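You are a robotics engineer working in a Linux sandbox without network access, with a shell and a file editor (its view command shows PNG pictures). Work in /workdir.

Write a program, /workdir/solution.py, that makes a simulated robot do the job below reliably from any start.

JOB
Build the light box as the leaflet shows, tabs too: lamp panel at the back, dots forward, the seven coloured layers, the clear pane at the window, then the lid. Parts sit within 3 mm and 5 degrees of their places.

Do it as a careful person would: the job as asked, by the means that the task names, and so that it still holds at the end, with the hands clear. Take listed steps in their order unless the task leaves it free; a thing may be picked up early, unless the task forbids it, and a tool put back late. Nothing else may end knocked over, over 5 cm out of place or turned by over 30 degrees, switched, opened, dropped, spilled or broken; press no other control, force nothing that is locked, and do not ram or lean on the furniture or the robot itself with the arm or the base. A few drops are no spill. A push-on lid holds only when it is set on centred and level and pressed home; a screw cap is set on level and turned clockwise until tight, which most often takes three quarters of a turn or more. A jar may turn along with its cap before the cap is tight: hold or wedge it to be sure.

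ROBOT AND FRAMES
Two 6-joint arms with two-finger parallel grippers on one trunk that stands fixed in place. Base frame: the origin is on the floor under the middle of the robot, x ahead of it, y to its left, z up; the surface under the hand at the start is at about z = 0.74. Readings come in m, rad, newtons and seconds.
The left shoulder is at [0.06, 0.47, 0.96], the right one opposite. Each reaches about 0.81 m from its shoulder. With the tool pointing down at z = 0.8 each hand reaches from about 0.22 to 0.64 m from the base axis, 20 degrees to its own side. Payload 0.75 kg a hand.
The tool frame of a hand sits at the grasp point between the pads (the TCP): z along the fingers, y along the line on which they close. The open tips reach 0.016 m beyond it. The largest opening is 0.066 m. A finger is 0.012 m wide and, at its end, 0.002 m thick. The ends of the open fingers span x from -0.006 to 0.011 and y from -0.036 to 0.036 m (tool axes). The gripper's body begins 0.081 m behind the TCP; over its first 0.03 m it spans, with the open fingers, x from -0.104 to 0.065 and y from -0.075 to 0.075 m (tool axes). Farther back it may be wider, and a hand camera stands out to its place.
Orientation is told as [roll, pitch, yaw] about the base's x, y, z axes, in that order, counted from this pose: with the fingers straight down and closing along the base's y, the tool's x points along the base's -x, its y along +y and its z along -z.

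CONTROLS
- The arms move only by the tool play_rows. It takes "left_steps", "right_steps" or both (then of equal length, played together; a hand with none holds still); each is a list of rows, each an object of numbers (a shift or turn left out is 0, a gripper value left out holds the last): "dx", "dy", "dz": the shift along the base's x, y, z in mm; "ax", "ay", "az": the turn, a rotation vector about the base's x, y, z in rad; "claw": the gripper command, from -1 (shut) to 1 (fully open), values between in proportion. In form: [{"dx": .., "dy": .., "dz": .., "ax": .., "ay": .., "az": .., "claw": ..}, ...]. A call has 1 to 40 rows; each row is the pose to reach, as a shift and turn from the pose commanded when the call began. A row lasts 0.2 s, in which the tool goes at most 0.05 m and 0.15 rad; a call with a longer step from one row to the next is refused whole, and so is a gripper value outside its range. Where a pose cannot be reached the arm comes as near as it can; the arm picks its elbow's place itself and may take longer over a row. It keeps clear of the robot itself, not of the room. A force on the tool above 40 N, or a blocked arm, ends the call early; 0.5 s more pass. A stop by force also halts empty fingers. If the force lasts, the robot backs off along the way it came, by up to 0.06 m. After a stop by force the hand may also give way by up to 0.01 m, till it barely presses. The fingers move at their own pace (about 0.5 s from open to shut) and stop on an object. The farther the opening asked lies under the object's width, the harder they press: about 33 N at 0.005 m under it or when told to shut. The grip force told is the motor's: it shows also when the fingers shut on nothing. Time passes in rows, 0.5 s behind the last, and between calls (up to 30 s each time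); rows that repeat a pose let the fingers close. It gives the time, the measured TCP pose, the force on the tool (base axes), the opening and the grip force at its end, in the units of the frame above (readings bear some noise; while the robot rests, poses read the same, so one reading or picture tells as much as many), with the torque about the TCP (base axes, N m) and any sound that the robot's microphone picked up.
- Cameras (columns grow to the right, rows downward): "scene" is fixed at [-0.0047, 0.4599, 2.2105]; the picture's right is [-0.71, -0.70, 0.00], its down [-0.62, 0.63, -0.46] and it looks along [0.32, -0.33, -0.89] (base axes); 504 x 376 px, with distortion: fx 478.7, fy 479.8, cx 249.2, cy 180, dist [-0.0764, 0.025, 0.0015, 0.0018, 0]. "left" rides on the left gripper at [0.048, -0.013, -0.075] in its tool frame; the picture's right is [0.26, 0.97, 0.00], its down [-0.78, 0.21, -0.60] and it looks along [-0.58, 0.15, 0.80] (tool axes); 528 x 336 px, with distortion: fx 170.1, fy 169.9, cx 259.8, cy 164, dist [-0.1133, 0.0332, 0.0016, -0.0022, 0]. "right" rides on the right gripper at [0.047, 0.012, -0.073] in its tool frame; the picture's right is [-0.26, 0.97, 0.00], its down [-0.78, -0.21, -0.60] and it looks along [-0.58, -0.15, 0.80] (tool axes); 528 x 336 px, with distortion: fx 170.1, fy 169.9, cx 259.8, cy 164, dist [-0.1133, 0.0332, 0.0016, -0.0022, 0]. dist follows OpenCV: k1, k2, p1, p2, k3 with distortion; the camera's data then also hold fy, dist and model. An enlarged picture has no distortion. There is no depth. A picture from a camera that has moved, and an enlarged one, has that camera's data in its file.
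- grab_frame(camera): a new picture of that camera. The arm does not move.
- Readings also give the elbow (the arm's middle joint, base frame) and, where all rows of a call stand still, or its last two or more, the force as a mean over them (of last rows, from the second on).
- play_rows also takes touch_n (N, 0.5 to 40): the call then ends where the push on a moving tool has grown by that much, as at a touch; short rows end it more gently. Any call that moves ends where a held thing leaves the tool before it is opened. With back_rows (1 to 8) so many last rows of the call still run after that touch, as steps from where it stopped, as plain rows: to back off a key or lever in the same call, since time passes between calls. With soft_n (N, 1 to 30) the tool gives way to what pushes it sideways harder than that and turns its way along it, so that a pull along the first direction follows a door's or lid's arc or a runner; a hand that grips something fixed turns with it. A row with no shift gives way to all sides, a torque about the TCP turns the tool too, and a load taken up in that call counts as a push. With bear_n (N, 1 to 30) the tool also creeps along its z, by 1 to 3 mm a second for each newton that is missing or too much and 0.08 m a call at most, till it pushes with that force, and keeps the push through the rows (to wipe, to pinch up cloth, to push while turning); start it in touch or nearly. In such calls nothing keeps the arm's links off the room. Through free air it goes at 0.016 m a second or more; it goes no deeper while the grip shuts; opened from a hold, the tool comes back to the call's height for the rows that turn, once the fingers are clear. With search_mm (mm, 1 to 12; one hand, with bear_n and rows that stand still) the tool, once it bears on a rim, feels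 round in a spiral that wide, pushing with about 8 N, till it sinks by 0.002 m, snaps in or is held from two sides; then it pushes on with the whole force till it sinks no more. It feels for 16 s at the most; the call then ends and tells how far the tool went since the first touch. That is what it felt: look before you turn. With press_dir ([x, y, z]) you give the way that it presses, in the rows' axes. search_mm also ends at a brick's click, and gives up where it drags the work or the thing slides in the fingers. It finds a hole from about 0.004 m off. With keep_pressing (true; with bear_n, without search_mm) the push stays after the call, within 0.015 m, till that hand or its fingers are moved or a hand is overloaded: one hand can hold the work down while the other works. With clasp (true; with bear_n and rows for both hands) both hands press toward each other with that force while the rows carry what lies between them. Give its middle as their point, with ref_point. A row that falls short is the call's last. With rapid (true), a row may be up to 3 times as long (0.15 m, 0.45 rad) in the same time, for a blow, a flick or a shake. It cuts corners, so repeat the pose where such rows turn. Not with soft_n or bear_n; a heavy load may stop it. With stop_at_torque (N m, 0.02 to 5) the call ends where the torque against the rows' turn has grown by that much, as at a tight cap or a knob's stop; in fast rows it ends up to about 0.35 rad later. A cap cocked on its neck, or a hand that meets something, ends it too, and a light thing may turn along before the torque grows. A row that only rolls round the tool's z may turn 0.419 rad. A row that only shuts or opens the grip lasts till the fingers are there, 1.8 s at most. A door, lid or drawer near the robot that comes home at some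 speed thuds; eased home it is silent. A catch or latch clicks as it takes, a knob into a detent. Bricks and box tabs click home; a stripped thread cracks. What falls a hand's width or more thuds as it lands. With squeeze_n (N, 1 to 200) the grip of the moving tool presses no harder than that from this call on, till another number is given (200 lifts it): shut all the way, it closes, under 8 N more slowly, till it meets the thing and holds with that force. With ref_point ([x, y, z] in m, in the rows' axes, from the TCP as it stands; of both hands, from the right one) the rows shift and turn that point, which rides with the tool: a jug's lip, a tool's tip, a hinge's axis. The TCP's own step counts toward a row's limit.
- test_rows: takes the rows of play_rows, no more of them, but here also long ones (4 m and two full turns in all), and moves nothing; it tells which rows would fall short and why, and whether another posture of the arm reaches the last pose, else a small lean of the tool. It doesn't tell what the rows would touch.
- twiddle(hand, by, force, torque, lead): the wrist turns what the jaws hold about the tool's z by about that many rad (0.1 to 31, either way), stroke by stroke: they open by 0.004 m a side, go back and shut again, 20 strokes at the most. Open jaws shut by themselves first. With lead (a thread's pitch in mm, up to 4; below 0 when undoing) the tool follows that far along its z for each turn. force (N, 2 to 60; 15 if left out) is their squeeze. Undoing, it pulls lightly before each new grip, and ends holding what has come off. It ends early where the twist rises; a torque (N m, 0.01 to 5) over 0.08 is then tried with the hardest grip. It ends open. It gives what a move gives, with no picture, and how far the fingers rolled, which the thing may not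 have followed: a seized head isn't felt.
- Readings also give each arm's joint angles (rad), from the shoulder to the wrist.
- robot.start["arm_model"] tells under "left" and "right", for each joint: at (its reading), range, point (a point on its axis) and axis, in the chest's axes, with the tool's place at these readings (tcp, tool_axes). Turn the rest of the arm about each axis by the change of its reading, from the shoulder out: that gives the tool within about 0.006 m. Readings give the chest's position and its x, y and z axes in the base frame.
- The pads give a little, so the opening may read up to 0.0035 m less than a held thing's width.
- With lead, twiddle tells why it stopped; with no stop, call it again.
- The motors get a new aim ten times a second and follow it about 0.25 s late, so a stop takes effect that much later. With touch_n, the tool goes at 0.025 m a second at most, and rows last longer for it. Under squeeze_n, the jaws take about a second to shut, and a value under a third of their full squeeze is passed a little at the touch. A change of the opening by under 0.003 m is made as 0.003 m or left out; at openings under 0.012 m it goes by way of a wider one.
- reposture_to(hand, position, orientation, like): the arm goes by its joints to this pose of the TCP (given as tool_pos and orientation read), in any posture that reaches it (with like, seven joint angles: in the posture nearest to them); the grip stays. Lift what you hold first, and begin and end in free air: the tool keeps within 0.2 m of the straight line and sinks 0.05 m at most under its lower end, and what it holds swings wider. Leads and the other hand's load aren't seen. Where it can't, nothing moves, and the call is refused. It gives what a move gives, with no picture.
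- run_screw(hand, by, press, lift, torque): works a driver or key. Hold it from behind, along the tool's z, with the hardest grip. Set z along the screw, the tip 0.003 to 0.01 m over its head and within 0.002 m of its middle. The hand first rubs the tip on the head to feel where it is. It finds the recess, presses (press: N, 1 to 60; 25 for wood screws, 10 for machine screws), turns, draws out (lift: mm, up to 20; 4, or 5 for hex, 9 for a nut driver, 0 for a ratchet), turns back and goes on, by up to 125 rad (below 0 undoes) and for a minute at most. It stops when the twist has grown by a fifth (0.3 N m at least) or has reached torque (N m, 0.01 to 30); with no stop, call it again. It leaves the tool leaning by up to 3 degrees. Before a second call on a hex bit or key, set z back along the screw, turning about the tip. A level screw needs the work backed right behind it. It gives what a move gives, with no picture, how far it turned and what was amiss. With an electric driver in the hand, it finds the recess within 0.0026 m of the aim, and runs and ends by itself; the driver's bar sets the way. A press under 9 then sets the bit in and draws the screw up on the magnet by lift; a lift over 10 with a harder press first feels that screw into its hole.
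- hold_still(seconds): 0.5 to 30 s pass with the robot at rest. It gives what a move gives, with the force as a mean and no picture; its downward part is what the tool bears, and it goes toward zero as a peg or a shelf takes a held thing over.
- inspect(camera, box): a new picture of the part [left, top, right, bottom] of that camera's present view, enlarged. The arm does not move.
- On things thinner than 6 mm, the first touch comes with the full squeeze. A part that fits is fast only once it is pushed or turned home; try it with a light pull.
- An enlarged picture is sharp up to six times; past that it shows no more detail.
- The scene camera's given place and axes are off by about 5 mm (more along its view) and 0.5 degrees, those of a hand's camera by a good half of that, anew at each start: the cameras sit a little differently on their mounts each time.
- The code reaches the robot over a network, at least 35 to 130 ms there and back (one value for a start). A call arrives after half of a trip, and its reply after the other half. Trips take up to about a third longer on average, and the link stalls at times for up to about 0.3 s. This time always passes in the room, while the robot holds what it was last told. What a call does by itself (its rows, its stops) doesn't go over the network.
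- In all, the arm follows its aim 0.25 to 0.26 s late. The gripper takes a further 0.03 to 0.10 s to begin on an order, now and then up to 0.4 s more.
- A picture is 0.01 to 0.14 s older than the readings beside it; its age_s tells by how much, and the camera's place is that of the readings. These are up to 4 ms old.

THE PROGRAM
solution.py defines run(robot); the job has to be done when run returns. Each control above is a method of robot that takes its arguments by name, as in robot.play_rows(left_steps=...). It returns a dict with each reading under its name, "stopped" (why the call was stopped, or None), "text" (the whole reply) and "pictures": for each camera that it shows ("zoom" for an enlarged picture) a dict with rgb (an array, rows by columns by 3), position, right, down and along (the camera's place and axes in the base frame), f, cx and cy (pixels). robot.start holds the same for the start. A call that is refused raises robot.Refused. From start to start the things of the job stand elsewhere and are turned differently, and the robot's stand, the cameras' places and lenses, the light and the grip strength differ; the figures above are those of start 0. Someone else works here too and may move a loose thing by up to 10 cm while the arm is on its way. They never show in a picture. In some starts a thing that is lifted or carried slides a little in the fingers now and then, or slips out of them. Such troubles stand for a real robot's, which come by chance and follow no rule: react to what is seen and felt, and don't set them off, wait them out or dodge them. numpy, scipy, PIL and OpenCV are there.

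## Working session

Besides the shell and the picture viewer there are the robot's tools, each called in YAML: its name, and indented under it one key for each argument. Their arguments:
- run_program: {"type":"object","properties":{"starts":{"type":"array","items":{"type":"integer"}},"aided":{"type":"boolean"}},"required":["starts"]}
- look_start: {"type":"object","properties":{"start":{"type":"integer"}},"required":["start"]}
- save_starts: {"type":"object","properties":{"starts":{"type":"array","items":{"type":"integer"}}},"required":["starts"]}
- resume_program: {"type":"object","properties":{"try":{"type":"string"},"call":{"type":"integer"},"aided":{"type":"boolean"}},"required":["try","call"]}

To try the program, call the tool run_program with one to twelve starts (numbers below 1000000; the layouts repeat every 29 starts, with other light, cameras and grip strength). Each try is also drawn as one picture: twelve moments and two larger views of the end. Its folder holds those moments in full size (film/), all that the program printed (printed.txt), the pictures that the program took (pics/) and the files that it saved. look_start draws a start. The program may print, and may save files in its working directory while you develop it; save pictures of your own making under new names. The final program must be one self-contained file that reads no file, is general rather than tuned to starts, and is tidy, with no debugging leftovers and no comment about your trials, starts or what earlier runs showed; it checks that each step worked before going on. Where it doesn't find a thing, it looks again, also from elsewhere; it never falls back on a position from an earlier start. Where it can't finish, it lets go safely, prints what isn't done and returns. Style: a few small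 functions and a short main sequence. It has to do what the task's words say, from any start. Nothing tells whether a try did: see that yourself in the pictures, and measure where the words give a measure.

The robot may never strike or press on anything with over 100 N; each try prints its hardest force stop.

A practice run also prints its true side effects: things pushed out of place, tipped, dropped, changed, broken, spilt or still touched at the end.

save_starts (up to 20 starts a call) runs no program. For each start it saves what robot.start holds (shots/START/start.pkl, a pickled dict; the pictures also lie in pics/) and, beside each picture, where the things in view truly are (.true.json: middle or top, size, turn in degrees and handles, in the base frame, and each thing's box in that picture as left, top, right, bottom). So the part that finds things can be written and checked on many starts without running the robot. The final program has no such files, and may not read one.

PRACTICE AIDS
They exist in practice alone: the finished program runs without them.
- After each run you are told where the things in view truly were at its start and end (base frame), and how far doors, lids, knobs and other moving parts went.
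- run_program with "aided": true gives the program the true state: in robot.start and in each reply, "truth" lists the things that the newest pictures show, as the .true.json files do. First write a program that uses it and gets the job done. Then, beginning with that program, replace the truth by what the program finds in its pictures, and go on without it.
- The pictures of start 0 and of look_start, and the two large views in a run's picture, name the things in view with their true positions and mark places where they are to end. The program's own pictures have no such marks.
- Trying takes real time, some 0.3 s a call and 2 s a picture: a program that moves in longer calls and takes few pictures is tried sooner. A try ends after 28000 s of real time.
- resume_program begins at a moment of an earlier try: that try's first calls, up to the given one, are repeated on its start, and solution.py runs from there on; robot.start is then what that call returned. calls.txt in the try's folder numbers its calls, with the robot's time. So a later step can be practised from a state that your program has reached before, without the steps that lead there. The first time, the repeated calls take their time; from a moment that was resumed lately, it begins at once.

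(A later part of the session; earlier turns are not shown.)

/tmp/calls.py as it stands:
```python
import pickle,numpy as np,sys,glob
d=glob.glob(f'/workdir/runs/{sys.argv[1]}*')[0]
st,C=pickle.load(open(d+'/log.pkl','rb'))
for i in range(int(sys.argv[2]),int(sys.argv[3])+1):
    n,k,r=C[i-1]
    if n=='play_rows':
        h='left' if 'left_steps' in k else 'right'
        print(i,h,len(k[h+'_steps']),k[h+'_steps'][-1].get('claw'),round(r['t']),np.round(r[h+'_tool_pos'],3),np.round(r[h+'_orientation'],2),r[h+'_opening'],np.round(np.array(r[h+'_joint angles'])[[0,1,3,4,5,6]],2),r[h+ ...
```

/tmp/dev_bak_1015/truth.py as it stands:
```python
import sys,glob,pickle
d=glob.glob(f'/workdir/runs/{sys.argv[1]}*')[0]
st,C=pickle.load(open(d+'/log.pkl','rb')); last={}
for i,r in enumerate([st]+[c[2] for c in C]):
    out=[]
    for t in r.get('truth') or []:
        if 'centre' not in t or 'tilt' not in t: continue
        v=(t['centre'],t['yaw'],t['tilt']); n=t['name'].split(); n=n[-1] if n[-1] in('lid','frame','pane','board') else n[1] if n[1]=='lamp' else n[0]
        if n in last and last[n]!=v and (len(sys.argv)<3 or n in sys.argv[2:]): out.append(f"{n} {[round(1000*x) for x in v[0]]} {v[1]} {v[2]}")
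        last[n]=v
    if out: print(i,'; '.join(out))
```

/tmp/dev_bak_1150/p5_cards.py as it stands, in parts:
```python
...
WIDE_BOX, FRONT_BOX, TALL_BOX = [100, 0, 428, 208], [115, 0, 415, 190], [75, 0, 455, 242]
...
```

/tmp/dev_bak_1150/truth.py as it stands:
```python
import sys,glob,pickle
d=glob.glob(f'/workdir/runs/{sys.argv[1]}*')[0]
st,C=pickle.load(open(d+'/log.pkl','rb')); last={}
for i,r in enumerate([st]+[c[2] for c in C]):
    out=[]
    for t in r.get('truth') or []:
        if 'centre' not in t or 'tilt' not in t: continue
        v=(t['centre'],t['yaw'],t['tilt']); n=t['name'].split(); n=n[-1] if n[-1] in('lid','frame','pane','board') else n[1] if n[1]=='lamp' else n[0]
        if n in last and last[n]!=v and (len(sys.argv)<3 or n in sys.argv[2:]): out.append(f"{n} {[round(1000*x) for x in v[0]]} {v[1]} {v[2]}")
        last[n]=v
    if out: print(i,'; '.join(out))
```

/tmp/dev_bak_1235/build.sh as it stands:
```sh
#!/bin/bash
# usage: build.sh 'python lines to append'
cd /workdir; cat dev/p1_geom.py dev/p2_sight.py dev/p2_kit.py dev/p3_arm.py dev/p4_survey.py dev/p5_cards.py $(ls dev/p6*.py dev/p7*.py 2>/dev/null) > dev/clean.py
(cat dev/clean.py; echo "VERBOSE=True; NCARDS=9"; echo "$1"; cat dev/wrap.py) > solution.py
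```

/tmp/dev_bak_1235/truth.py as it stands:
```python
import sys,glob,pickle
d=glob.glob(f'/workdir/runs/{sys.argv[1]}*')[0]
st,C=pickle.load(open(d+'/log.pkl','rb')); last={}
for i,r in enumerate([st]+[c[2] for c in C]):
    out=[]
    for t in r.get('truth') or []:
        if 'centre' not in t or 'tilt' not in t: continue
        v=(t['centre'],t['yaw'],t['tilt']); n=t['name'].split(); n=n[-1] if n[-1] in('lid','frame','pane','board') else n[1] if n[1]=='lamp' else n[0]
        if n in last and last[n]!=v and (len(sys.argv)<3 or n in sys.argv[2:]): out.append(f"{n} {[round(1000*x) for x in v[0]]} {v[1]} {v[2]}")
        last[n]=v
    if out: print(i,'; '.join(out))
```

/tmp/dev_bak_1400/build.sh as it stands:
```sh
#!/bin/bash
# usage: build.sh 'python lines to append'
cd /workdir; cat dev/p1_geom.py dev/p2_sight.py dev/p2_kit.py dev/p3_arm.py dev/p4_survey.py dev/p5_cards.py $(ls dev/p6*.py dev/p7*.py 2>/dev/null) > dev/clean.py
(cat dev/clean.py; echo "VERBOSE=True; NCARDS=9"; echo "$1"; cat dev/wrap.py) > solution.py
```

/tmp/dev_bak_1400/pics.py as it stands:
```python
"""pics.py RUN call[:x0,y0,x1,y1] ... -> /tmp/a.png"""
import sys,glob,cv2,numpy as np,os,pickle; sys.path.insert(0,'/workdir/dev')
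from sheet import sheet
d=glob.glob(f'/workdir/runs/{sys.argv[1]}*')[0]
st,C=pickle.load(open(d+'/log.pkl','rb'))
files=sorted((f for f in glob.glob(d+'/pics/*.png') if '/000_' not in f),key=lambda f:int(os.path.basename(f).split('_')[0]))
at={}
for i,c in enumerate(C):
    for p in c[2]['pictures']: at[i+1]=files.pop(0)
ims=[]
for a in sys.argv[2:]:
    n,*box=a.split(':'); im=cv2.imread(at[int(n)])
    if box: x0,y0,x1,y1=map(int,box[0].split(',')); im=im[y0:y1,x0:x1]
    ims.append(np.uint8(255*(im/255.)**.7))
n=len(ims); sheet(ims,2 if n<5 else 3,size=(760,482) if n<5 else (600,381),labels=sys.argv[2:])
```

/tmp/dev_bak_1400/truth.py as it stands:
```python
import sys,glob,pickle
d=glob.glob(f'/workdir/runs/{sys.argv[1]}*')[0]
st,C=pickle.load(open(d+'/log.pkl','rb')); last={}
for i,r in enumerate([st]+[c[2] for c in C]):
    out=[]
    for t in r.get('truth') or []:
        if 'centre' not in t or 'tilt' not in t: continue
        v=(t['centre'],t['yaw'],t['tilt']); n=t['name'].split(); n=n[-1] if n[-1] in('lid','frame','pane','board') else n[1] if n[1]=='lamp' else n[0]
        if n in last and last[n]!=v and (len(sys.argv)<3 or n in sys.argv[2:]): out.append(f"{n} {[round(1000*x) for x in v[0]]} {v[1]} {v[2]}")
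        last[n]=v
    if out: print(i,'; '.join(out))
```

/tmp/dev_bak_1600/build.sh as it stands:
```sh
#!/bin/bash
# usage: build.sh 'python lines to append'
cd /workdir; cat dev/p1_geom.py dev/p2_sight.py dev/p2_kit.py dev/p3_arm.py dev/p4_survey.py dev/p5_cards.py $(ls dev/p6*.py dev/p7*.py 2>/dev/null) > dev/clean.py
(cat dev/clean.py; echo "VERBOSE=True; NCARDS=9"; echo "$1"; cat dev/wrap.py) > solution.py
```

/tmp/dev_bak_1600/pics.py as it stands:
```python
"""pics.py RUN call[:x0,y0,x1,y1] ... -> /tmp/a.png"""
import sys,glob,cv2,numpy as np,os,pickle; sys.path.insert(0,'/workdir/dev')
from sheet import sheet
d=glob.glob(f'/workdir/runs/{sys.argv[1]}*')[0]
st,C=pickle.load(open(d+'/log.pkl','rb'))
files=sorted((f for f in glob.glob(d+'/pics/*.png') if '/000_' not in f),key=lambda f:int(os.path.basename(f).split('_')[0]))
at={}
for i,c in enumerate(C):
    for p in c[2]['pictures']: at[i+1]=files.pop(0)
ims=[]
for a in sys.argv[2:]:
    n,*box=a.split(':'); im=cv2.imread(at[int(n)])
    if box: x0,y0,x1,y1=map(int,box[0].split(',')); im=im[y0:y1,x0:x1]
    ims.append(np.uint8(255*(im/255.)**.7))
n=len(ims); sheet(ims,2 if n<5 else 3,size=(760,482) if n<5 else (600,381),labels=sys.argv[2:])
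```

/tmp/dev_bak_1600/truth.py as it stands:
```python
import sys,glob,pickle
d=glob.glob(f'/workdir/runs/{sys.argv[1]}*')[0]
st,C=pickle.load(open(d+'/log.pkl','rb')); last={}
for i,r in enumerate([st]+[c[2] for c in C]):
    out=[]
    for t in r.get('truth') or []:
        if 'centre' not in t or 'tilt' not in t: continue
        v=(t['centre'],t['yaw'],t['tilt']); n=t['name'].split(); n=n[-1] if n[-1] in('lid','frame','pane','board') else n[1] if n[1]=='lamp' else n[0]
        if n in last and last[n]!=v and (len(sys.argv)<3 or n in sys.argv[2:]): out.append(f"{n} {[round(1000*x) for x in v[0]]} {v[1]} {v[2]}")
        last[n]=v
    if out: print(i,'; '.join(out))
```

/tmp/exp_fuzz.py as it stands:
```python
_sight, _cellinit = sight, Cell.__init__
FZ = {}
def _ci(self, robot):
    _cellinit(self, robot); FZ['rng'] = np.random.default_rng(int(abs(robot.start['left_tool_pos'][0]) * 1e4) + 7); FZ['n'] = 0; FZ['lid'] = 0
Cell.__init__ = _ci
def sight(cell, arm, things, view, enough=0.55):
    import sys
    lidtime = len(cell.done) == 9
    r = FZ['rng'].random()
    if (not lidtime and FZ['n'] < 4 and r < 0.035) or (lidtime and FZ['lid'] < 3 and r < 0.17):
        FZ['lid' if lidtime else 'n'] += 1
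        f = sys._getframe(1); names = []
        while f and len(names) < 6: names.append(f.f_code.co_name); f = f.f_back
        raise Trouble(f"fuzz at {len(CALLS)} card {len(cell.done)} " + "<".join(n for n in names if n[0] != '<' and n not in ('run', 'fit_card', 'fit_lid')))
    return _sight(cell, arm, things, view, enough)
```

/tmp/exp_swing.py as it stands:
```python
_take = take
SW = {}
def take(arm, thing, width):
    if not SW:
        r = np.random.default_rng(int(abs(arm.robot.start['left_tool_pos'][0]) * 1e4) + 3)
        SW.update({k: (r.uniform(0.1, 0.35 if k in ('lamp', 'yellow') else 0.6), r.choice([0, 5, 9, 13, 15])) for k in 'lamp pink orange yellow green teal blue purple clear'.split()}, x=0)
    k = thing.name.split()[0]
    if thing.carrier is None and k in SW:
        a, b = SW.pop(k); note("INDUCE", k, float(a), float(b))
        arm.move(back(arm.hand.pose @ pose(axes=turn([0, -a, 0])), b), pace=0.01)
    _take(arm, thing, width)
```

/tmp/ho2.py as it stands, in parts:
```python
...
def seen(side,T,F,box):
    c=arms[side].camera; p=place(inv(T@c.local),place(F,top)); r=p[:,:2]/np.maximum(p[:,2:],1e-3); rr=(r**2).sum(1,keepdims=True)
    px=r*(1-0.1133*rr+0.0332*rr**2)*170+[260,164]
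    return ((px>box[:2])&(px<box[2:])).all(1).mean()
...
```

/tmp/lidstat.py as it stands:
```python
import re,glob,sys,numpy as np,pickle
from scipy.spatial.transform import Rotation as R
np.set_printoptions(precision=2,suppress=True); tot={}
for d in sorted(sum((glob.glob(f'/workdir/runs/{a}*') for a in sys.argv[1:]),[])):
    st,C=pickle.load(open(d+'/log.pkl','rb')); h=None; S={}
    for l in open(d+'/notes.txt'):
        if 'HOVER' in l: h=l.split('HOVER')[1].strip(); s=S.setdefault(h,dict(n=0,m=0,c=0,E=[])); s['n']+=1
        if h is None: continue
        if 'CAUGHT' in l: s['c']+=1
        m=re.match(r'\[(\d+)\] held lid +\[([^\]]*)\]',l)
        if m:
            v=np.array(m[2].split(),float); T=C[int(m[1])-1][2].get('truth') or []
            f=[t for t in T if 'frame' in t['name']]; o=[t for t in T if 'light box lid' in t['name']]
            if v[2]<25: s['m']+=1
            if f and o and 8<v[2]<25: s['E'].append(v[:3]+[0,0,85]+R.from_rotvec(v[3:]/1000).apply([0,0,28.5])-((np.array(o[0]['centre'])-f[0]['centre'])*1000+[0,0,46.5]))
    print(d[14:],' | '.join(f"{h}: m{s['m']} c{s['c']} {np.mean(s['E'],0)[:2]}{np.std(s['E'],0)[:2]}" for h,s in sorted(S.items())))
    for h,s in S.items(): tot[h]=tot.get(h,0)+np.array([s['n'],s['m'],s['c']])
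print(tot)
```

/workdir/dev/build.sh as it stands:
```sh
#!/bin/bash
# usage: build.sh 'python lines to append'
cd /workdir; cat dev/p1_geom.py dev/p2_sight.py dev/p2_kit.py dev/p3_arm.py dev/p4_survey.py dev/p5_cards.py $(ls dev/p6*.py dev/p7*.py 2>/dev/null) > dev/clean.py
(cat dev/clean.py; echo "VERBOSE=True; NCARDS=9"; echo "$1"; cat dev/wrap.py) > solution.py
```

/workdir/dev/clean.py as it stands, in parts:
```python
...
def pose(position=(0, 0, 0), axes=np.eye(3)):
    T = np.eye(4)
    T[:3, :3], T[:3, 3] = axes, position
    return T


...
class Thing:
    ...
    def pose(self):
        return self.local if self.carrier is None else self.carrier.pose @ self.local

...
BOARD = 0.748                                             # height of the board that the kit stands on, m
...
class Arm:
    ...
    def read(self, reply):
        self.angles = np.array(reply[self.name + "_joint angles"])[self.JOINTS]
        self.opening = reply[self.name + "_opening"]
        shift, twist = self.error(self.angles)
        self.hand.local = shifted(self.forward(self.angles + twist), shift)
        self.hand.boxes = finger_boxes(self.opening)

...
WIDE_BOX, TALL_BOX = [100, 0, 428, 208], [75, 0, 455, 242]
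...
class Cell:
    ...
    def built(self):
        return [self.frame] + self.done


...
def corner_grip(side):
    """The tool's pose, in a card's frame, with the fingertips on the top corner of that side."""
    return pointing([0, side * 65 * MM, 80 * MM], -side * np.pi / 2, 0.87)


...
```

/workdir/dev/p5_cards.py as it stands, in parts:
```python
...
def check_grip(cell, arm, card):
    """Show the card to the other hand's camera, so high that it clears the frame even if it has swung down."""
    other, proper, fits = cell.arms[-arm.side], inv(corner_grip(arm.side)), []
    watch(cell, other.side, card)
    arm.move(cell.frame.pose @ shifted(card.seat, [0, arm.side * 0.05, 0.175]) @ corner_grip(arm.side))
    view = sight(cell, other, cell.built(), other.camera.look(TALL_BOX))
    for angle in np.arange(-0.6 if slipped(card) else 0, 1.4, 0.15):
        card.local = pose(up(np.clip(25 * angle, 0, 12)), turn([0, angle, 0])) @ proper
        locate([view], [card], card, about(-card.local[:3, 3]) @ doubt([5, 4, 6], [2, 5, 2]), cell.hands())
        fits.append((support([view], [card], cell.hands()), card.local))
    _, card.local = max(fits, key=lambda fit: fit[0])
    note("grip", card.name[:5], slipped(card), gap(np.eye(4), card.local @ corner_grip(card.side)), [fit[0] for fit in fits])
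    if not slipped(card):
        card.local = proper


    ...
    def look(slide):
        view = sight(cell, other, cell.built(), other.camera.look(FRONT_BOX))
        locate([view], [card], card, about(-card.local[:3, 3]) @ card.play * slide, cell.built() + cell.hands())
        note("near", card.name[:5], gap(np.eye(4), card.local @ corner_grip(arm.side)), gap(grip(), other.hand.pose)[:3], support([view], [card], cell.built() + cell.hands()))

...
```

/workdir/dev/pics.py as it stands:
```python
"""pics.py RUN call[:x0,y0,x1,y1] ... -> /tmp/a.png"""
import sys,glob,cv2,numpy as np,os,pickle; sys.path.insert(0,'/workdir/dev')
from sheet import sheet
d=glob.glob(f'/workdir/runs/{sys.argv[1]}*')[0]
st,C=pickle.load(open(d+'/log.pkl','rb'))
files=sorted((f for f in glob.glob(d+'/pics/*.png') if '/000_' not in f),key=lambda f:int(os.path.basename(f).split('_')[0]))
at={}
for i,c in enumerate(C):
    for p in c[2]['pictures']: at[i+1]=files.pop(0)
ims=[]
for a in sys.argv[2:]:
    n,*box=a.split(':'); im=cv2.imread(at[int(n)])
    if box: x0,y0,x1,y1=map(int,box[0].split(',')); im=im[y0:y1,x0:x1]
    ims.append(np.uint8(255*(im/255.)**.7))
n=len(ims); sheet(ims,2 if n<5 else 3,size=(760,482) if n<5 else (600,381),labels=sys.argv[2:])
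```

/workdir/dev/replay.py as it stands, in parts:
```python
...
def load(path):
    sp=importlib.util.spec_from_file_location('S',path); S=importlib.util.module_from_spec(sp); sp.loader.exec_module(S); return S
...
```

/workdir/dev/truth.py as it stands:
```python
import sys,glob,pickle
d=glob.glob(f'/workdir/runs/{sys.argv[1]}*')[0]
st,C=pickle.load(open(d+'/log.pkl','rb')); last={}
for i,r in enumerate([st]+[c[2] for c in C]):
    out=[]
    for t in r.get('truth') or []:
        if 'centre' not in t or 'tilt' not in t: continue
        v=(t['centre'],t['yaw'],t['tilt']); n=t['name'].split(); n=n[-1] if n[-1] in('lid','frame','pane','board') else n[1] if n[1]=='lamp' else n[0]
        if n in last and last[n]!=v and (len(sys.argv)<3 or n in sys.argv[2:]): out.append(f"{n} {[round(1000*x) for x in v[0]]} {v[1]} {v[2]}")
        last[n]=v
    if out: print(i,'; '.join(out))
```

```bash
cd /workdir; python /tmp/lidstat.py 042
```

```text
042_start132 13: m17 c1 [ 0.51 -0.38][0.32 0.65] | 16: m19 c5 [ 0.37 -0.5 ][0.44 0.75] | 18: m11 c0 [ 0.21 -0.18][0.62 0.8 ]
042_start180 13: m12 c1 [-0.05  0.33][0.5  0.81] | 16: m13 c1 [0.06 0.49][0.66 0.37] | 18: m24 c3 [-0.07  0.38][0.62 0.52]
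042_start186 13: m29 c3 [-0.54 -0.46][0.7  1.41] | 16: m22 c2 [-0.67  0.74][0.87 1.19] | 18: m41 c5 [-0.34 -0.12][0.61 0.72]
042_start200 13: m23 c1 [ 0.72 -0.51][0.51 0.64] | 16: m17 c2 [ 0.56 -0.45][0.99 0.65] | 18: m23 c3 [ 0.88 -0.59][0.66 0.69]
042_start33 13: m25 c5 [-0.17  0.55][0.62 1.02] | 16: m26 c4 [-0.21 -0.19][0.79 0.6 ] | 18: m11 c1 [-0.19 -0.02][0.76 0.54]
042_start91 13: m13 c0 [ 0.83 -0.39][0.45 1.26] | 16: m25 c3 [ 0.36 -0.56][0.89 1.05] | 18: m22 c5 [-0.73  0.08][1.14 0.79]
{'16': array([ 20, 122,  17]), '13': array([ 20, 119,  11]), '18': array([ 20, 132,  17])}
```

```bash
cd /workdir; for s in 180 33 132 186; do echo == $s; python dev/truth.py 042_start$s frame | tail -n 4 | tr '\n' ';'; echo; grep seated runs/042_start$s/notes.txt | cut -c1-120; done; python - <<'E'
import glob,pickle,numpy as np
out=[]
for d in sorted(glob.glob('/workdir/runs/0[234]*')):
    try: st,C=pickle.load(open(d+'/log.pkl','rb'))
    except Exception: continue
    last={}; first={}
    for n,k,r in [(0,0,st)]+C:
        for t in r.get('truth') or []:
            if 'centre' in t: last[t['name']]=np.array(t['centre']); first.setdefault(t['name'],np.array(t['centre']))
    f,l='white light box frame','wooden light box lid'
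    if f in last and l in last and abs(last[l][2]-0.861)<0.003:
        out.append(f"{d[14:].replace('_start',':')} {np.round((last[l]-last[f])[:2]*1000).astype(int)}{np.round((last[f]-first[f])[:2]*1000).astype(int) if np.any(last[f]!=first[f]) else ''}")
print('  '.join(out))
E
```

```text
== 180
102 frame [494, 28, 794] -90.0 0;124 frame [493, 28, 794] -90.0 0;
[174] seated True [ 0.2 -0.7 -0.3 -3.8 -3.8 -1.6] 0.91 [0.4 0.7 0.8]
== 33
78 frame [494, 30, 794] -90.0 0;102 frame [493, 29, 794] -90.0 0;126 frame [493, 28, 794] -89.0 0;202 frame [493, 29, 794] -89.0 0;
[222] seated True [-0.8 -1.  -0.5 -3.7 -0.6  1.3] 0.9 [0.9 1.1 0.9]
== 132
109 frame [494, 29, 794] -90.0 0;141 frame [494, 28, 794] -90.0 0;
[171] seated True [ 0.4 -0.3 -0.6 -4.8 -0.8 -1. ] 0.83 [0.4 0.4 1. ]
== 186
112 frame [494, 29, 794] -90.0 0;326 frame [495, 29, 794] -90.0 0;
[181] seated True [  1.    3.4   3.5 -64.4  -2.3   2.3] 0.88 [1.2 3.8 8.6]
[185] seated True [  0.5   3.1   4.2 -53.9   0.9  -2.6] 0.9 [0.7 3.4 8.4]
[332] seated True [ 0.2 -1.  -0.5  3.  -0.4 -0.4] 0.91 [0.3 1.  0.8]
022:31 [-1  1][-4 -1]  022:58 [1 1]  022:61 [-1  1]  022:62 [1 1]  022:63 [-1  0]  022:64 [0 0]  022:65 [-1 -1]  022:88 [1 0]  022:92 [0 1]  025:32 [0 0]  025:33 [-1  1][-4  1]  025:59 [ 1 -1]  026:30 [-1  0][-1  0]  026:60 [0 0]  027:100 [1 1]  027:47 [-1  1]  027:76 [ 1 -1]  027:87 [1 1]  027:89 [-1  1]  027:90 [ 0 -1]  027:91 [0 0]  027:93 [-1  0]  027:94 [-1  0]  027:95 [0 0]  027:97 [ 0 -1]  027:99 [0 1]  028:118 [0 1]  028:119 [0 0]  028:120 [-1 -1]  028:121 [ 1 -1]  028:125 [-1  0]  028:127 [0 0][-1 -1]  028:130 [1 1]  028:131 [0 1]  028:132 [0 0]  028:133 [ 1 -1]  028:134 [0 0]  028:135 [-1  0]  029:125 [ 1 10]  030:132 [0 0]  031:116 [1 0]  031:150 [0 0]  032:149 [0 0]  032:152 [-1  0]  032:162 [ 0 -1]  032:164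 [0 0]  032:177 [-1  0]  032:178 [1 0]  033:174 [-1  0]  033:176 [ 0 -1]  033:179 [-1  0]  033:180 [0 0]  033:182 [-1  1]  033:184 [-1 -1]  033:186 [0 0]  033:192 [-1  0]  034:174 [0 1]  034:175 [-1  1]  034:181 [0 0][ 0 -2]  034:183 [ 0 -1]  034:187 [0 1]  034:190 [0 0]  036:24 [0 1]  040:200 [-1 -1]  040:205 [1 0]  041:200 [ 1 -1]  041:225 [0 0]  041:234 [-1  1]  042:132 [0 0][-1 -2]  042:180 [ 0 -1][-2 -2]  042:186 [ 0 -1][ 0 -1]  042:200 [0 0]  042:33 [-1 -1][-2 -1]  042:91 [ 0 -1]
```

```bash
cd /workdir; sed -i 's/r.choice(\[0, 5, 9, 13, 15\])/r.choice([0, 5, 9, 11])/' /tmp/exp_swing.py; dev/build.sh "VERBOSE=False
$(cat /tmp/exp_swing.py)
$(sed 's/r < 0.035/r < 0.022/; s/FZ\[.n.\] < 4/FZ["n"] < 5/; s/FZ\[.lid.\] < 3/FZ["lid"] < 2/' /tmp/exp_fuzz.py)"; python -c "import solution"
```

```text
(no output)
```

run_program:
  starts: [201,202,203,204,206,250]
  aided: true

```text
start 201: the program ran to its end; ended at 255 s after 202 calls; force stops 0; side effects: none; picture: runs/043_start201/film.png
truly, at the start (base frame, m): clear pane middle [0.432, -0.175, 0.801], turned -90.0 degrees; purple landscape layer middle [0.492, 0.235, 0.801], turned -90.0 degrees; blue landscape layer middle [0.465, -0.175, 0.801], turned -90.0 degrees; teal landscape layer middle [0.452, 0.235, 0.801], turned -90.0 degrees; green landscape layer middle [0.502, -0.175, 0.801], turned -90.0 degrees; yellow landscape layer middle [0.572, 0.235, 0.801], turned -90.0 degrees; orange landscape layer middle [0.532, 0.235, 0.801], turned -90.0 degrees; pink landscape layer middle [0.537, -0.175, 0.801], turned -90.0 degrees; white lamp panel middle [0.612, 0.235, 0.801], turned -90.0 degrees; wooden light box lid middle [0.661, -0.109, 0.776], turned 111.0 degrees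; white light box frame middle [0.495, 0.03, 0.794], turned -90.0 degrees; slate project board middle [0.565, 0.03, 0.755], turned -90.0 degrees; teal box lid flap middle [0.6, 0.914, 0.741], turned to 0.0 degrees (shut 90.0, open 0.0)
truly, at the end (base frame, m): clear pane middle [0.432, -0.175, 0.801], turned -90.0 degrees; purple landscape layer middle [0.492, 0.235, 0.801], turned -90.0 degrees; blue landscape layer middle [0.465, -0.175, 0.801], turned -90.0 degrees; teal landscape layer middle [0.45, 0.235, 0.801], turned -90.0 degrees; green landscape layer middle [0.498, -0.175, 0.801], turned -90.0 degrees; yellow landscape layer middle [0.57, 0.235, 0.801], turned -90.0 degrees; orange landscape layer middle [0.53, 0.235, 0.801], turned -90.0 degrees; pink landscape layer middle [0.508, -0.221, 0.816], turned -98.0 degrees; white lamp panel middle [0.539, 0.031, 0.809], turned -90.0 degrees; wooden light box lid middle [0.661, -0.109, 0.776], turned 111.0 degrees
truly, parts that move: teal box lid flap turns from 90 (shut) to 0 (open) degrees: 0 at the start, 0 to 0 on the way, 0 at the end
23 STOPPED stopped in row 5 (left hand): the held thing left the tool; the commanded pose is now the measured one
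Trouble: the left arm was stopped: stopped in row 5 (left hand): the held thing left the tool; the commanded pose is now the measured one
83 STOPPED stopped in row 5 (right hand): the held thing left the tool; the commanded pose is now the measured one
Trouble: the right arm was stopped: stopped in row 5 (right hand): the held thing left the tool; the commanded pose is now the measured one
Trouble: the pink layer is not to be seen
Trouble: the pink layer is not to be seen
Trouble: the pink layer is not to be seen
Trouble: the pink layer is not to be seen
Trouble: the pink layer is not to be seen
Trouble: the pink layer is not to be seen
Trouble: the pink layer is not to be seen
Trouble: the pink layer is not to be seen
Not in place: pink layer, orange layer, yellow layer, green layer, teal layer, blue layer, purple layer, clear pane, lid
cpu 42 t 254.9 calls 202 pics 101

start 202: the program ran to its end; ended at 924 s after 660 calls; force stops 0; side effects: none; picture: runs/043_start202/film.png
truly, at the start (base frame, m): clear pane middle [0.432, -0.175, 0.801], turned -90.0 degrees; purple landscape layer middle [0.492, 0.235, 0.801], turned -90.0 degrees; blue landscape layer middle [0.465, -0.175, 0.801], turned -90.0 degrees; teal landscape layer middle [0.452, 0.235, 0.801], turned -90.0 degrees; green landscape layer middle [0.502, -0.175, 0.801], turned -90.0 degrees; yellow landscape layer middle [0.572, 0.235, 0.801], turned -90.0 degrees; orange landscape layer middle [0.532, 0.235, 0.801], turned -90.0 degrees; pink landscape layer middle [0.537, -0.175, 0.801], turned -90.0 degrees; white lamp panel middle [0.612, 0.235, 0.801], turned -90.0 degrees; wooden light box lid middle [0.668, -0.156, 0.776], turned 95.0 degrees; white light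 box frame middle [0.495, 0.03, 0.794], turned -90.0 degrees; slate project board middle [0.565, 0.03, 0.755], turned -90.0 degrees; teal box lid flap middle [0.6, 0.914, 0.741], turned to 0.0 degrees (shut 90.0, open 0.0)
truly, at the end (base frame, m): clear pane middle [0.451, 0.03, 0.809], turned -90.0 degrees; purple landscape layer middle [0.462, 0.03, 0.809], turned -90.0 degrees; teal landscape layer middle [0.484, 0.03, 0.809], turned -90.0 degrees; wooden light box lid middle [0.495, 0.031, 0.861], turned 90.0 degrees
truly, parts that move: teal box lid flap turns from 90 (shut) to 0 (open) degrees: 0 at the start, 0 to 0 on the way, 0 at the end
Trouble: fuzz at 17 card 0 check_rack<pick_card
Trouble: fuzz at 56 card 0 track<bring<ease_in<insert_card
Trouble: the right camera does not show the pink layer where it should be
Trouble: fuzz at 325 card 4 track<bring<insert_card
Trouble: the fingers missed the green layer
Trouble: the right camera does not show the clear pane where it should be
The light box is built.
cpu 87 t 924.3 calls 660 pics 264

start 203: the program ran to its end; ended at 716 s after 504 calls; force stops 0; side effects: none; picture: runs/043_start203/film.png
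truly, at the start (base frame, m): clear pane middle [0.432, -0.175, 0.801], turned -90.0 degrees; purple landscape layer middle [0.492, 0.235, 0.801], turned -90.0 degrees; blue landscape layer middle [0.465, -0.175, 0.801], turned -90.0 degrees; teal landscape layer middle [0.452, 0.235, 0.801], turned -90.0 degrees; green landscape layer middle [0.502, -0.175, 0.801], turned -90.0 degrees; yellow landscape layer middle [0.572, 0.235, 0.801], turned -90.0 degrees; orange landscape layer middle [0.532, 0.235, 0.801], turned -90.0 degrees; pink landscape layer middle [0.537, -0.175, 0.801], turned -90.0 degrees; white lamp panel middle [0.612, 0.235, 0.801], turned -90.0 degrees; wooden light box lid middle [0.66, -0.15, 0.776], turned 75.0 degrees; white light box frame middle [0.495, 0.03, 0.794], turned -90.0 degrees; slate project board middle [0.565, 0.03, 0.755], turned -90.0 degrees
truly, at the end (base frame, m): clear pane middle [0.45, 0.03, 0.809], turned -90.0 degrees; purple landscape layer middle [0.461, 0.031, 0.809], turned -90.0 degrees; blue landscape layer middle [0.472, 0.031, 0.809], turned -90.0 degrees; teal landscape layer middle [0.484, 0.03, 0.809], turned -90.0 degrees; orange landscape layer middle [0.517, 0.03, 0.809], turned -90.0 degrees; wooden light box lid middle [0.496, 0.03, 0.861], turned 90.0 degrees
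Trouble: fuzz at 35 card 0 look<hand_over
Trouble: fuzz at 203 card 3 look<hand_over
Trouble: fuzz at 459 card 9 overview<find_lid<pick_lid
The light box is built.
cpu 60 t 716.0 calls 504 pics 190

start 204: the program ran to its end; ended at 977 s after 694 calls; force stops 0; side effects: none; picture: runs/043_start204/film.png
truly, at the start (base frame, m): clear pane middle [0.432, -0.175, 0.801], turned -90.0 degrees; purple landscape layer middle [0.492, 0.235, 0.801], turned -90.0 degrees; blue landscape layer middle [0.465, -0.175, 0.801], turned -90.0 degrees; teal landscape layer middle [0.452, 0.235, 0.801], turned -90.0 degrees; green landscape layer middle [0.502, -0.175, 0.801], turned -90.0 degrees; yellow landscape layer middle [0.572, 0.235, 0.801], turned -90.0 degrees; orange landscape layer middle [0.532, 0.235, 0.801], turned -90.0 degrees; pink landscape layer middle [0.537, -0.175, 0.801], turned -90.0 degrees; white lamp panel middle [0.612, 0.235, 0.801], turned -90.0 degrees; wooden light box lid middle [0.635, -0.175, 0.776], turned -90.0 degrees; white light box frame middle [0.495, 0.03, 0.794], turned -90.0 degrees; slate project board middle [0.565, 0.03, 0.755], turned -90.0 degrees; teal box lid flap middle [0.6, 0.914, 0.741], turned to 0.0 degrees (shut 90.0, open 0.0)
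truly, at the end (base frame, m): clear pane middle [0.451, 0.03, 0.809], turned -90.0 degrees; purple landscape layer middle [0.461, 0.03, 0.809], turned -90.0 degrees; teal landscape layer middle [0.484, 0.029, 0.809], turned -90.0 degrees; wooden light box lid middle [0.494, 0.03, 0.861], turned -90.0 degrees
truly, parts that move: teal box lid flap turns from 90 (shut) to 0 (open) degrees: 0 at the start, 0 to 0 on the way, 0 at the end
Trouble: fuzz at 216 card 3 track<bring<insert_card
Trouble: fuzz at 361 card 5 track<bring<ease_in<insert_card
Trouble: the right camera does not show the blue layer where it should be
Trouble: fuzz at 429 card 6 overview<find_cards<survey
Trouble: fuzz at 630 card 9 overview<find_lid<pick_lid
Trouble: fuzz at 665 card 9 track<bring<ease_in<put_lid_on
The light box is built.
cpu 75 t 977.4 calls 694 pics 262

start 206: the program ran to its end; ended at 1012 s after 688 calls; force stops 0; side effects: none; picture: runs/043_start206/film.png
truly, at the start (base frame, m): clear pane middle [0.432, -0.175, 0.801], turned -90.0 degrees; purple landscape layer middle [0.492, 0.235, 0.801], turned -90.0 degrees; blue landscape layer middle [0.465, -0.175, 0.801], turned -90.0 degrees; teal landscape layer middle [0.452, 0.235, 0.801], turned -90.0 degrees; green landscape layer middle [0.502, -0.175, 0.801], turned -90.0 degrees; yellow landscape layer middle [0.572, 0.235, 0.801], turned -90.0 degrees; orange landscape layer middle [0.532, 0.235, 0.801], turned -90.0 degrees; pink landscape layer middle [0.537, -0.175, 0.801], turned -90.0 degrees; white lamp panel middle [0.612, 0.235, 0.801], turned -90.0 degrees; wooden light box lid middle [0.668, -0.072, 0.776], turned -18.0 degrees; white light box frame middle [0.495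, 0.03, 0.794], turned -90.0 degrees; slate project board middle [0.565, 0.03, 0.755], turned -90.0 degrees
truly, at the end (base frame, m): clear pane middle [0.451, 0.03, 0.809], turned -90.0 degrees; purple landscape layer middle [0.461, 0.03, 0.809], turned -90.0 degrees; teal landscape layer middle [0.483, 0.03, 0.809], turned -90.0 degrees; wooden light box lid middle [0.494, 0.029, 0.861], turned 90.0 degrees
Trouble: fuzz at 128 card 2 look<hand_over
Trouble: fuzz at 195 card 3 check_rack<pick_card
Trouble: fuzz at 287 card 4 track<bring<ease_in<insert_card
Trouble: fuzz at 350 card 5 look<hand_over
Trouble: fuzz at 483 card 7 look<hand_over
Trouble: the clear pane is not where it stood
Trouble: fuzz at 600 card 9 overview<find_lid<pick_lid
Trouble: fuzz at 652 card 9 track<bring<put_lid_on
The light box is built.
cpu 74 t 1011.7 calls 688 pics 256

start 250: the program ran to its end; ended at 931 s after 639 calls; force stops 0; side effects: none; picture: runs/043_start250/film.png
truly, at the start (base frame, m): clear pane middle [0.432, -0.275, 0.801], turned -90.0 degrees; purple landscape layer middle [0.492, 0.135, 0.801], turned -90.0 degrees; blue landscape layer middle [0.465, -0.275, 0.801], turned -90.0 degrees; teal landscape layer middle [0.452, 0.135, 0.801], turned -90.0 degrees; green landscape layer middle [0.502, -0.275, 0.801], turned -90.0 degrees; yellow landscape layer middle [0.572, 0.135, 0.801], turned -90.0 degrees; orange landscape layer middle [0.532, 0.135, 0.801], turned -90.0 degrees; pink landscape layer middle [0.537, -0.275, 0.801], turned -90.0 degrees; white lamp panel middle [0.612, 0.135, 0.801], turned -90.0 degrees; wooden light box lid middle [0.656, -0.165, 0.776], turned 13.0 degrees; white light box frame middle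 [0.495, -0.07, 0.794], turned -90.0 degrees; teal box lid flap middle [0.6, 0.814, 0.741], turned to 0.0 degrees (shut 90.0, open 0.0)
truly, at the end (base frame, m): clear pane middle [0.451, -0.07, 0.809], turned -90.0 degrees; purple landscape layer middle [0.462, -0.07, 0.809], turned -90.0 degrees; blue landscape layer middle [0.473, -0.07, 0.809], turned -90.0 degrees; teal landscape layer middle [0.483, -0.07, 0.809], turned -90.0 degrees; wooden light box lid middle [0.496, -0.07, 0.861], turned 90.0 degrees
truly, parts that move: teal box lid flap turns from 90 (shut) to 0 (open) degrees: 0 at the start, 0 to 0 on the way, 0 at the end
Trouble: fuzz at 37 card 0 track<bring<ease_in<insert_card
Trouble: fuzz at 94 card 1 track<bring<ease_in<insert_card
Trouble: the left camera does not show the teal layer where it should be
Trouble: fuzz at 568 card 9 track<bring<put_lid_on
Trouble: fuzz at 595 card 9 track<bring<ease_in<put_lid_on
The light box is built.
cpu 75 t 931.2 calls 639 pics 236
```

```bash
cd /workdir; grep -E "INDUCE|TROUBLE" runs/043_start201/notes.txt | head -5 | cut -c1-100; python dev/truth.py 043_start201 pink lamp | head -40 | tail -n 40 | awk '$1<26 || ($1>76 && $1<90)'; python /tmp/calls.py 043_start201 79 86; grep -E "find pink" -A1 runs/043_start201/notes.txt | head -12; python dev/pics.py 043_start201 $(python - <<'E'
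import pickle
st,C=pickle.load(open('/workdir/runs/043_start201/log.pkl','rb'))
print(*[i+1 for i,c in enumerate(C) if c[0]=='inspect' and i>83][4:8])
E
)
```

```text
[20] INDUCE lamp 0.26 11.0
[23] TROUBLE the left arm was stopped: stopped in row 5 (left hand): the held thing left the tool; t
[79] INDUCE pink 0.1 9.0
[83] TROUBLE the right arm was stopped: stopped in row 5 (right hand): the held thing left the tool;
[100] TROUBLE the pink layer is not to be seen
22 pink [535, -175, 801] -90.0 0; lamp [611, 235, 801] -90.0 2
23 lamp [610, 242, 803] -90.0 1
24 lamp [610, 242, 801] -90.0 0
81 pink [535, -175, 802] -91.0 0
82 pink [535, -178, 831] -90.0 2
83 pink [508, -221, 816] -98.0 33
80 right 4 None 111 [ 0.525 -0.248  0.818] [-0.02 -0.9   1.58] 0.021 [ 0.14  0.73  1.57  1.11  1.04 -2.13] [0.3031, -0.435, 1.1429] 
81 right 3 -1.0 112 [ 0.525 -0.248  0.818] [-0.01 -0.9   1.58] 0.0007 [ 0.14  0.74  1.57  1.11  1.04 -2.13] [0.3031, -0.435, 1.1429] 
82 right 5 None 114 [ 0.526 -0.251  0.848] [ 0.   -0.9   1.55] 0.0007 [ 0.14  0.67  1.57  1.07  1.08 -2.05] [0.291, -0.4379, 1.1581] 
83 right 6 None 116 [ 0.533 -0.249  0.972] [-0.02 -0.91  1.56] 0.0 [ 0.13  0.48  1.45  0.97  1.22 -1.78] [0.2489, -0.4439, 1.199] stopped in row 5 (right hand):
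84 left 5 None 118 [0.541 0.145 1.006] [ 0.04 -0.88 -1.64] 0.0097 [ 0.34  0.58  1.13  0.89  1.23 -1.52] [0.263, 0.3989, 1.177] 
85 left 22 None 123 [0.3   0.419 1.012] [ 0.01 -0.29  0.42] 0.0097 [ 0.38 -0.5   2.23 -0.22  1.22  0.86] [-0.0261, 0.5038, 1.252] 
86 left 2 1.0 124 [0.299 0.42  1.009] [ 0.   -0.29  0.5 ] 0.066 [ 0.39 -0.5   2.25 -0.24  1.22  0.96] [-0.0248, 0.505, 1.252] 
[14] find pink layer 0.98/0.99 0.29/0.80 0.63/0.34
[14]   at [ 535.8 -176.6  748.1   -1.     8.1   -2. ]
--
[38] find pink layer 0.85/1.00 0.53/0.66 0.58/0.33
[38]   at [ 532.1 -176.2  748.1    0.3    0.2   -1.4]
--
[100] find pink layer 0.40/0.41 0.27/0.42 0.28/0.30
[100]   at [ 474.8 -216.5  748.2    0.5   -7.9  -17.8]
--
[114] find pink layer 0.38/0.42 0.40/0.36 0.36/0.10
[114]   at [ 496.  -210.1  748.1   -0.1  -14.7   12.9]
--
```

View /tmp/a.png

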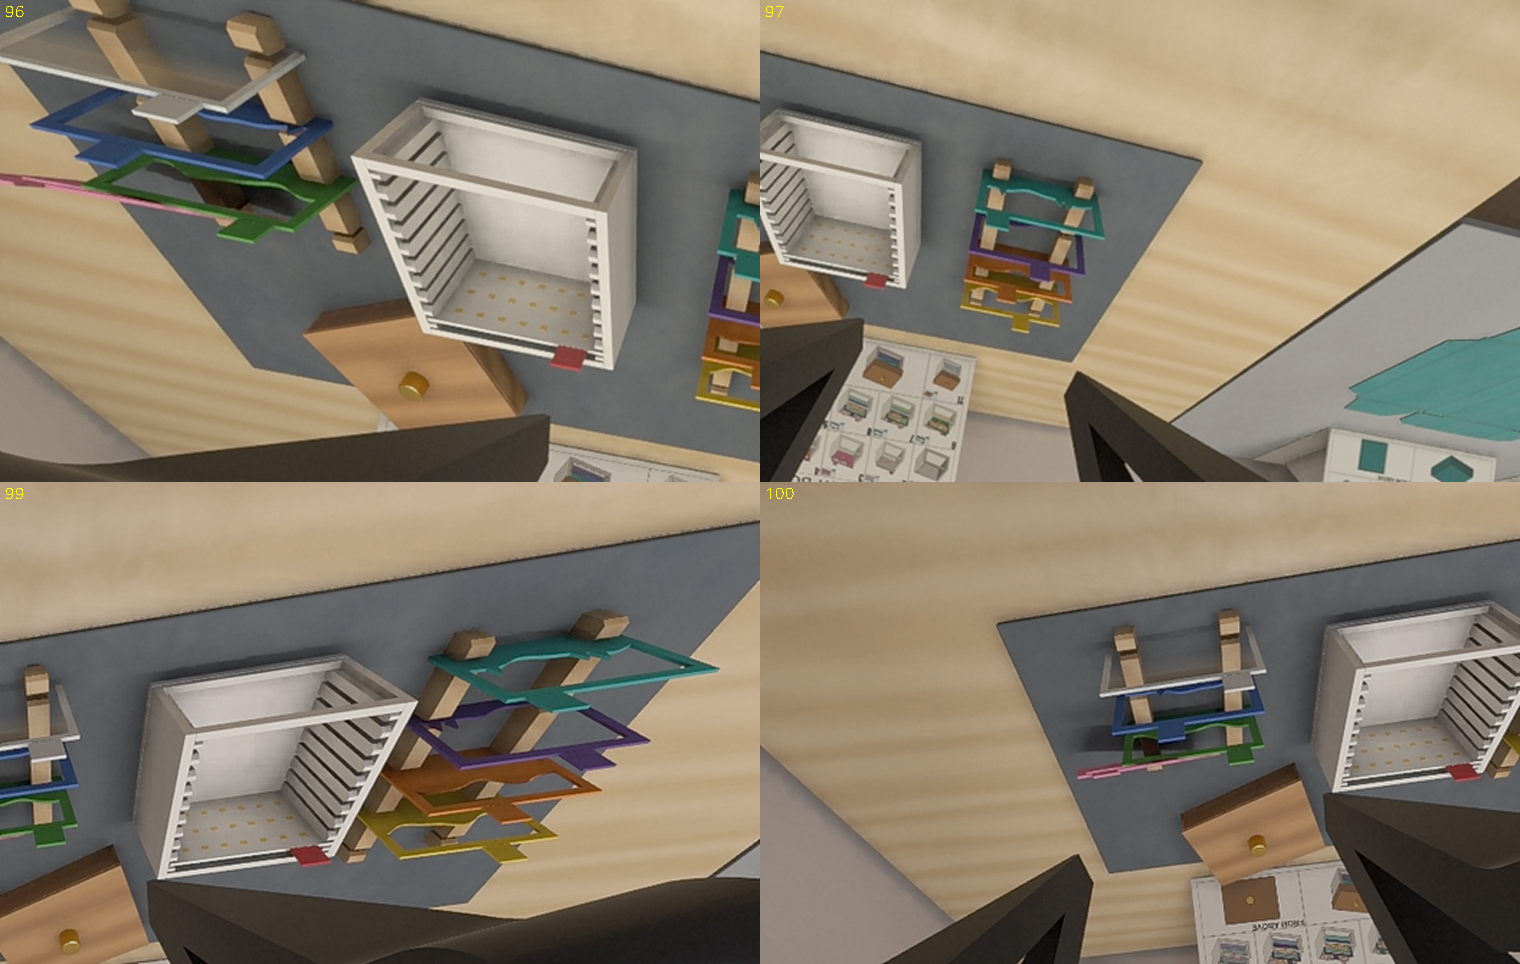

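```bash
cd /workdir; for s in 202 204 206 250; do echo == $s; grep -n -B8 -E "TROUBLE the (right|left) camera|TROUBLE the clear pane is not where it stood|TROUBLE the fingers" runs/043_start$s/notes.txt | grep -v -E "poor .* (2.5|6) " | cut -d- -f2- | cut -c1-135; done
```

```text
== 202
[85] held lamp  [-0.3  0.4 75.9 -1.  -2.4 -0.7] [ -1.5  -0.1   4.5  -2.8 122.8  -0.2] [0.93, 0.91] [0.85, 0.81]
[91] seated True [ 0.  -0.2  0.4  2.3  0.3  0.1] 0.94 [0.  0.2 0.6]
[93]   poor right hand 1 [ 16.8  -7.2   4.3  -6.5 -28.7 -19.6] 0.55
[93]   poor right hand 1 [ 17.1  -6.6   4.5 -10.5 -24.4 -23.6] 0.54
80:[93] TROUBLE the right camera does not show the pink layer where it should be
-
[332]   at [505.5  38.1 752.1   1.5  -1.9  19.8]
[333] frame scene [506.1  37.  748.   -0.   -0.   16.4] 0.91
[336] grip green True [ -8.5  -2.2  -4.7   3.3 -54.9   6.1] [0.68, 0.73, 0.32, 0.22, 0.36, 0.44, 0.33, 0.31, 0.33, 0.43]
[339] near green [ -8.3  -3.3  -7.9  25.2 -65.6  14. ] [-135.   -15.1  -20.2] 0.74
[342] near green [ -8.8  -3.6  -9.   41.1 -96.3  15.2] [-1.4 32.2 21.3] 0.31
[344] near green [  -8.8   -3.3   -9.6   45.9 -111.9   12.8] [-1.5 18.2 13.1] 0.34
[346] near green [ -8.9  -3.2  -8.7  37.8 -98.2  22.4] [-0.3 -0.6  1.3] 0.3
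[348] near green [ -9.2  -3.1  -7.6  26.1 -89.1  36.6] [0.3 0.3 0.4] 0.32
218:[350] TROUBLE the fingers missed the green layer
-
[538] held purpl [-0.5  0.2 74.8 -7.7  9.2  0.9] [ -0.4   0.6   0.2  -0.4 -16.6  -3.1] [0.57, 0.78] [0.85, 0.87]
[544] seated True [ 0.2 -0.3  0.2 -1.2 -3.2  1.2] 0.88 [0.3 0.3 0.2]
[546]   poor right hand 1 [ 0.8 -0.2 -0.4  1.4  8.8  6. ] 0.53
[546]   poor right hand 1 [ 1.1 -0.  -0.7  2.6 10.5  6.2] 0.52
304:[546] TROUBLE the right camera does not show the clear pane where it should be
== 204
[406] held teal  [-0.7  0.5 76.  20.4 20.8 19.8] [ -0.5  -2.5  -1.4 -31.6 -10.   -6.5] [0.5, 0.99] [0.87, 0.86]
[412] seated True [ 0.1 -0.1  0.4  0.6 -2.6  0.3] 0.93 [0.1 0.1 0.5]
[414]   poor right hand 1 [-9.  15.2 -7.5 25.3  4.4 21.2] 0.48
[414]   poor right hand 1 [-9.3 14.8 -7.3 26.9  2.8 20.8] 0.5
158:[414] TROUBLE the right camera does not show the blue layer where it should be
== 206
[504] near purpl [  6.8  -6.8  -1.5   0.4 253.2 -43.9] [-1.8  1.  -1.7] 0.53
[506] near purpl [  7.7  -7.4  -0.5 -11.4 245.1 -38.9] [ 0.5 -0.2 -0.4] 0.43
[514] held purpl [ -3.4  -5.5 139.   38.3 -10.4   4.1] [ -0.2  -0.2  -2.   13.3 -27.8   1.5] [0.71, 1.0] [0.82, 0.87]
[518] held purpl [ 2.  -1.2 88.  -1.5 -7.1 -0. ] [  0.5  -0.2  -1.2  13.  -27.   -0.7] [0.51, 0.98] [0.83, 0.89]
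[521] held purpl [ 0.3 -2.1 94.3  3.4  1.5 -5.4] [  0.7  -0.2  -1.2  13.3 -28.1   3.6] [0.61, 0.85] [0.81, 0.9]
[524] held purpl [-0.8 -0.8 75.9 -2.1 -6.9  3.3] [  0.4  -0.2  -1.4  11.6 -27.3  -4.9] [0.6, 0.92] [0.82, 0.88]
[530] seated True [-0.1  0.1 -0.2 -1.4 -0.2 -0. ] 0.85 [0.1 0.1 0.3]
[532] rack [-32.7  42.7  87.2  26.2 -90.5 102.9] 0.64 0.24
225:[532] TROUBLE the clear pane is not where it stood
== 250
[265] held green [ 0.5 -0.7 73.2 -3.4  1.9  1.9] [-2.1 -0.2 -1.   2.  -6.1 -2.9] [0.57, 0.99] [0.85, 0.87]
[271] seated True [-0.  -0.1  0.1  1.1 -0.7  0.1] 0.97 [0.  0.1 0.1]
[273]   poor left hand 1 [  0.8  -4.3   0.2   6.9 -11.1   3.2] 0.55
[273]   poor left hand 1 [ 0.9 -3.9  0.6  6.4 -8.6  1.3] 0.52
152:[273] TROUBLE the left camera does not show the teal layer where it should be
```

```bash
cd /workdir; cat >> /tmp/ho2.py <<'E'
F=pose([0.495,0,BOARD])
for off in ([0,0.05,0.175],[0,0.07,0.175],[0,0.01,0.13]):
  print(off,[round(float(seen(side,F@pose([x,0,0.008])@pose(np.multiply(off,[1,side,1]))@corner_grip(side),F,WIDE_BOX)),2) for side in (1,-1) for x in (-0.044,0,0.044)])
E
python /tmp/ho2.py | tail -n 3; grep -h -E "^\[[0-9]+\] grip .* False" runs/03[126]*/notes.txt runs/028*/notes.txt | sed 's/\] \[.*//; s/.*grip \([a-z]*\) *False \[/\1 /' | python -c "
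import sys,numpy as np
np.set_printoptions(precision=1,suppress=True)
D={}
for l in sys.stdin:
    n,*v=l.split(); D.setdefault(n,[]).append(list(map(float,v)))
for n,v in D.items(): print(n,len(v),np.std(v,0),np.abs(v).max(0))"
```

```text
[0, 0.05, 0.175] [0.86, 0.69, 0.58, 0.86, 0.7, 0.58]
[0, 0.07, 0.175] [1.0, 0.91, 0.74, 1.0, 0.91, 0.75]
[0, 0.01, 0.13] [0.83, 0.66, 0.57, 0.83, 0.67, 0.57]
lamp 21 [1.5 1.5 1.8 9.4 8.9 2.7] [ 3.   3.7  3.2 25.7 25.3  7. ]
pink 22 [ 1.9  1.8  2.1 11.4 37.2  2.1] [  4.6   3.9   5.7  21.1 164.    3.5]
orang 22 [1.2 0.6 1.5 2.8 4.5 3.1] [ 3.8  2.   2.9  6.7 13.6  8.1]
yello 22 [ 1.3  0.4  1.6  3.1 24.   2.3] [ 2.9  1.3  3.6  5.6 78.7  5.2]
green 22 [ 0.9  0.9  1.2  5.8 23.5  4.3] [ 1.8  1.9  3.4 12.9 85.3 14.6]
teal 22 [ 1.1  0.4  1.4  2.5 41.4  2.9] [  2.4   0.9   3.6   6.8 178.9   9.7]
blue 22 [ 1.5  0.5  1.1  4.1 18.9  2.1] [ 4.1  1.   3.4 13.8 60.5  5.2]
purpl 21 [ 1.2  0.4  1.5  3.6 32.5  2.8] [  3.6   1.4   3.4   8.2 150.2   5.5]
clear 21 [ 1.1  1.7  1.4 19.9  4.6  6.3] [ 3.3  3.   3.7 36.7 14.1 13.3]
```

```bash
cd /workdir; python - <<'E'
p='dev/p5_cards.py'; s=open(p).read()
a='''    view = sight(cell, other, cell.built(), other.camera.look(TALL_BOX))
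'''
b='''    sight(cell, arm, cell.built(), arm.camera.look(WIDE_BOX))
'''+a
assert s.count(a)==1; open(p,'w').write(s.replace(a,b))
E
sed -i 's/r.choice(\[0, 5, 9, 11\])/r.choice([0, 3, 6, 8])/' /tmp/exp_swing.py; dev/build.sh "VERBOSE=False
$(cat /tmp/exp_swing.py)
$(sed 's/r < 0.035/r < 0.022/; s/FZ\[.n.\] < 4/FZ["n"] < 5/; s/FZ\[.lid.\] < 3/FZ["lid"] < 1/' /tmp/exp_fuzz.py)"; python -c "import solution"
```

```text
(no output)
```

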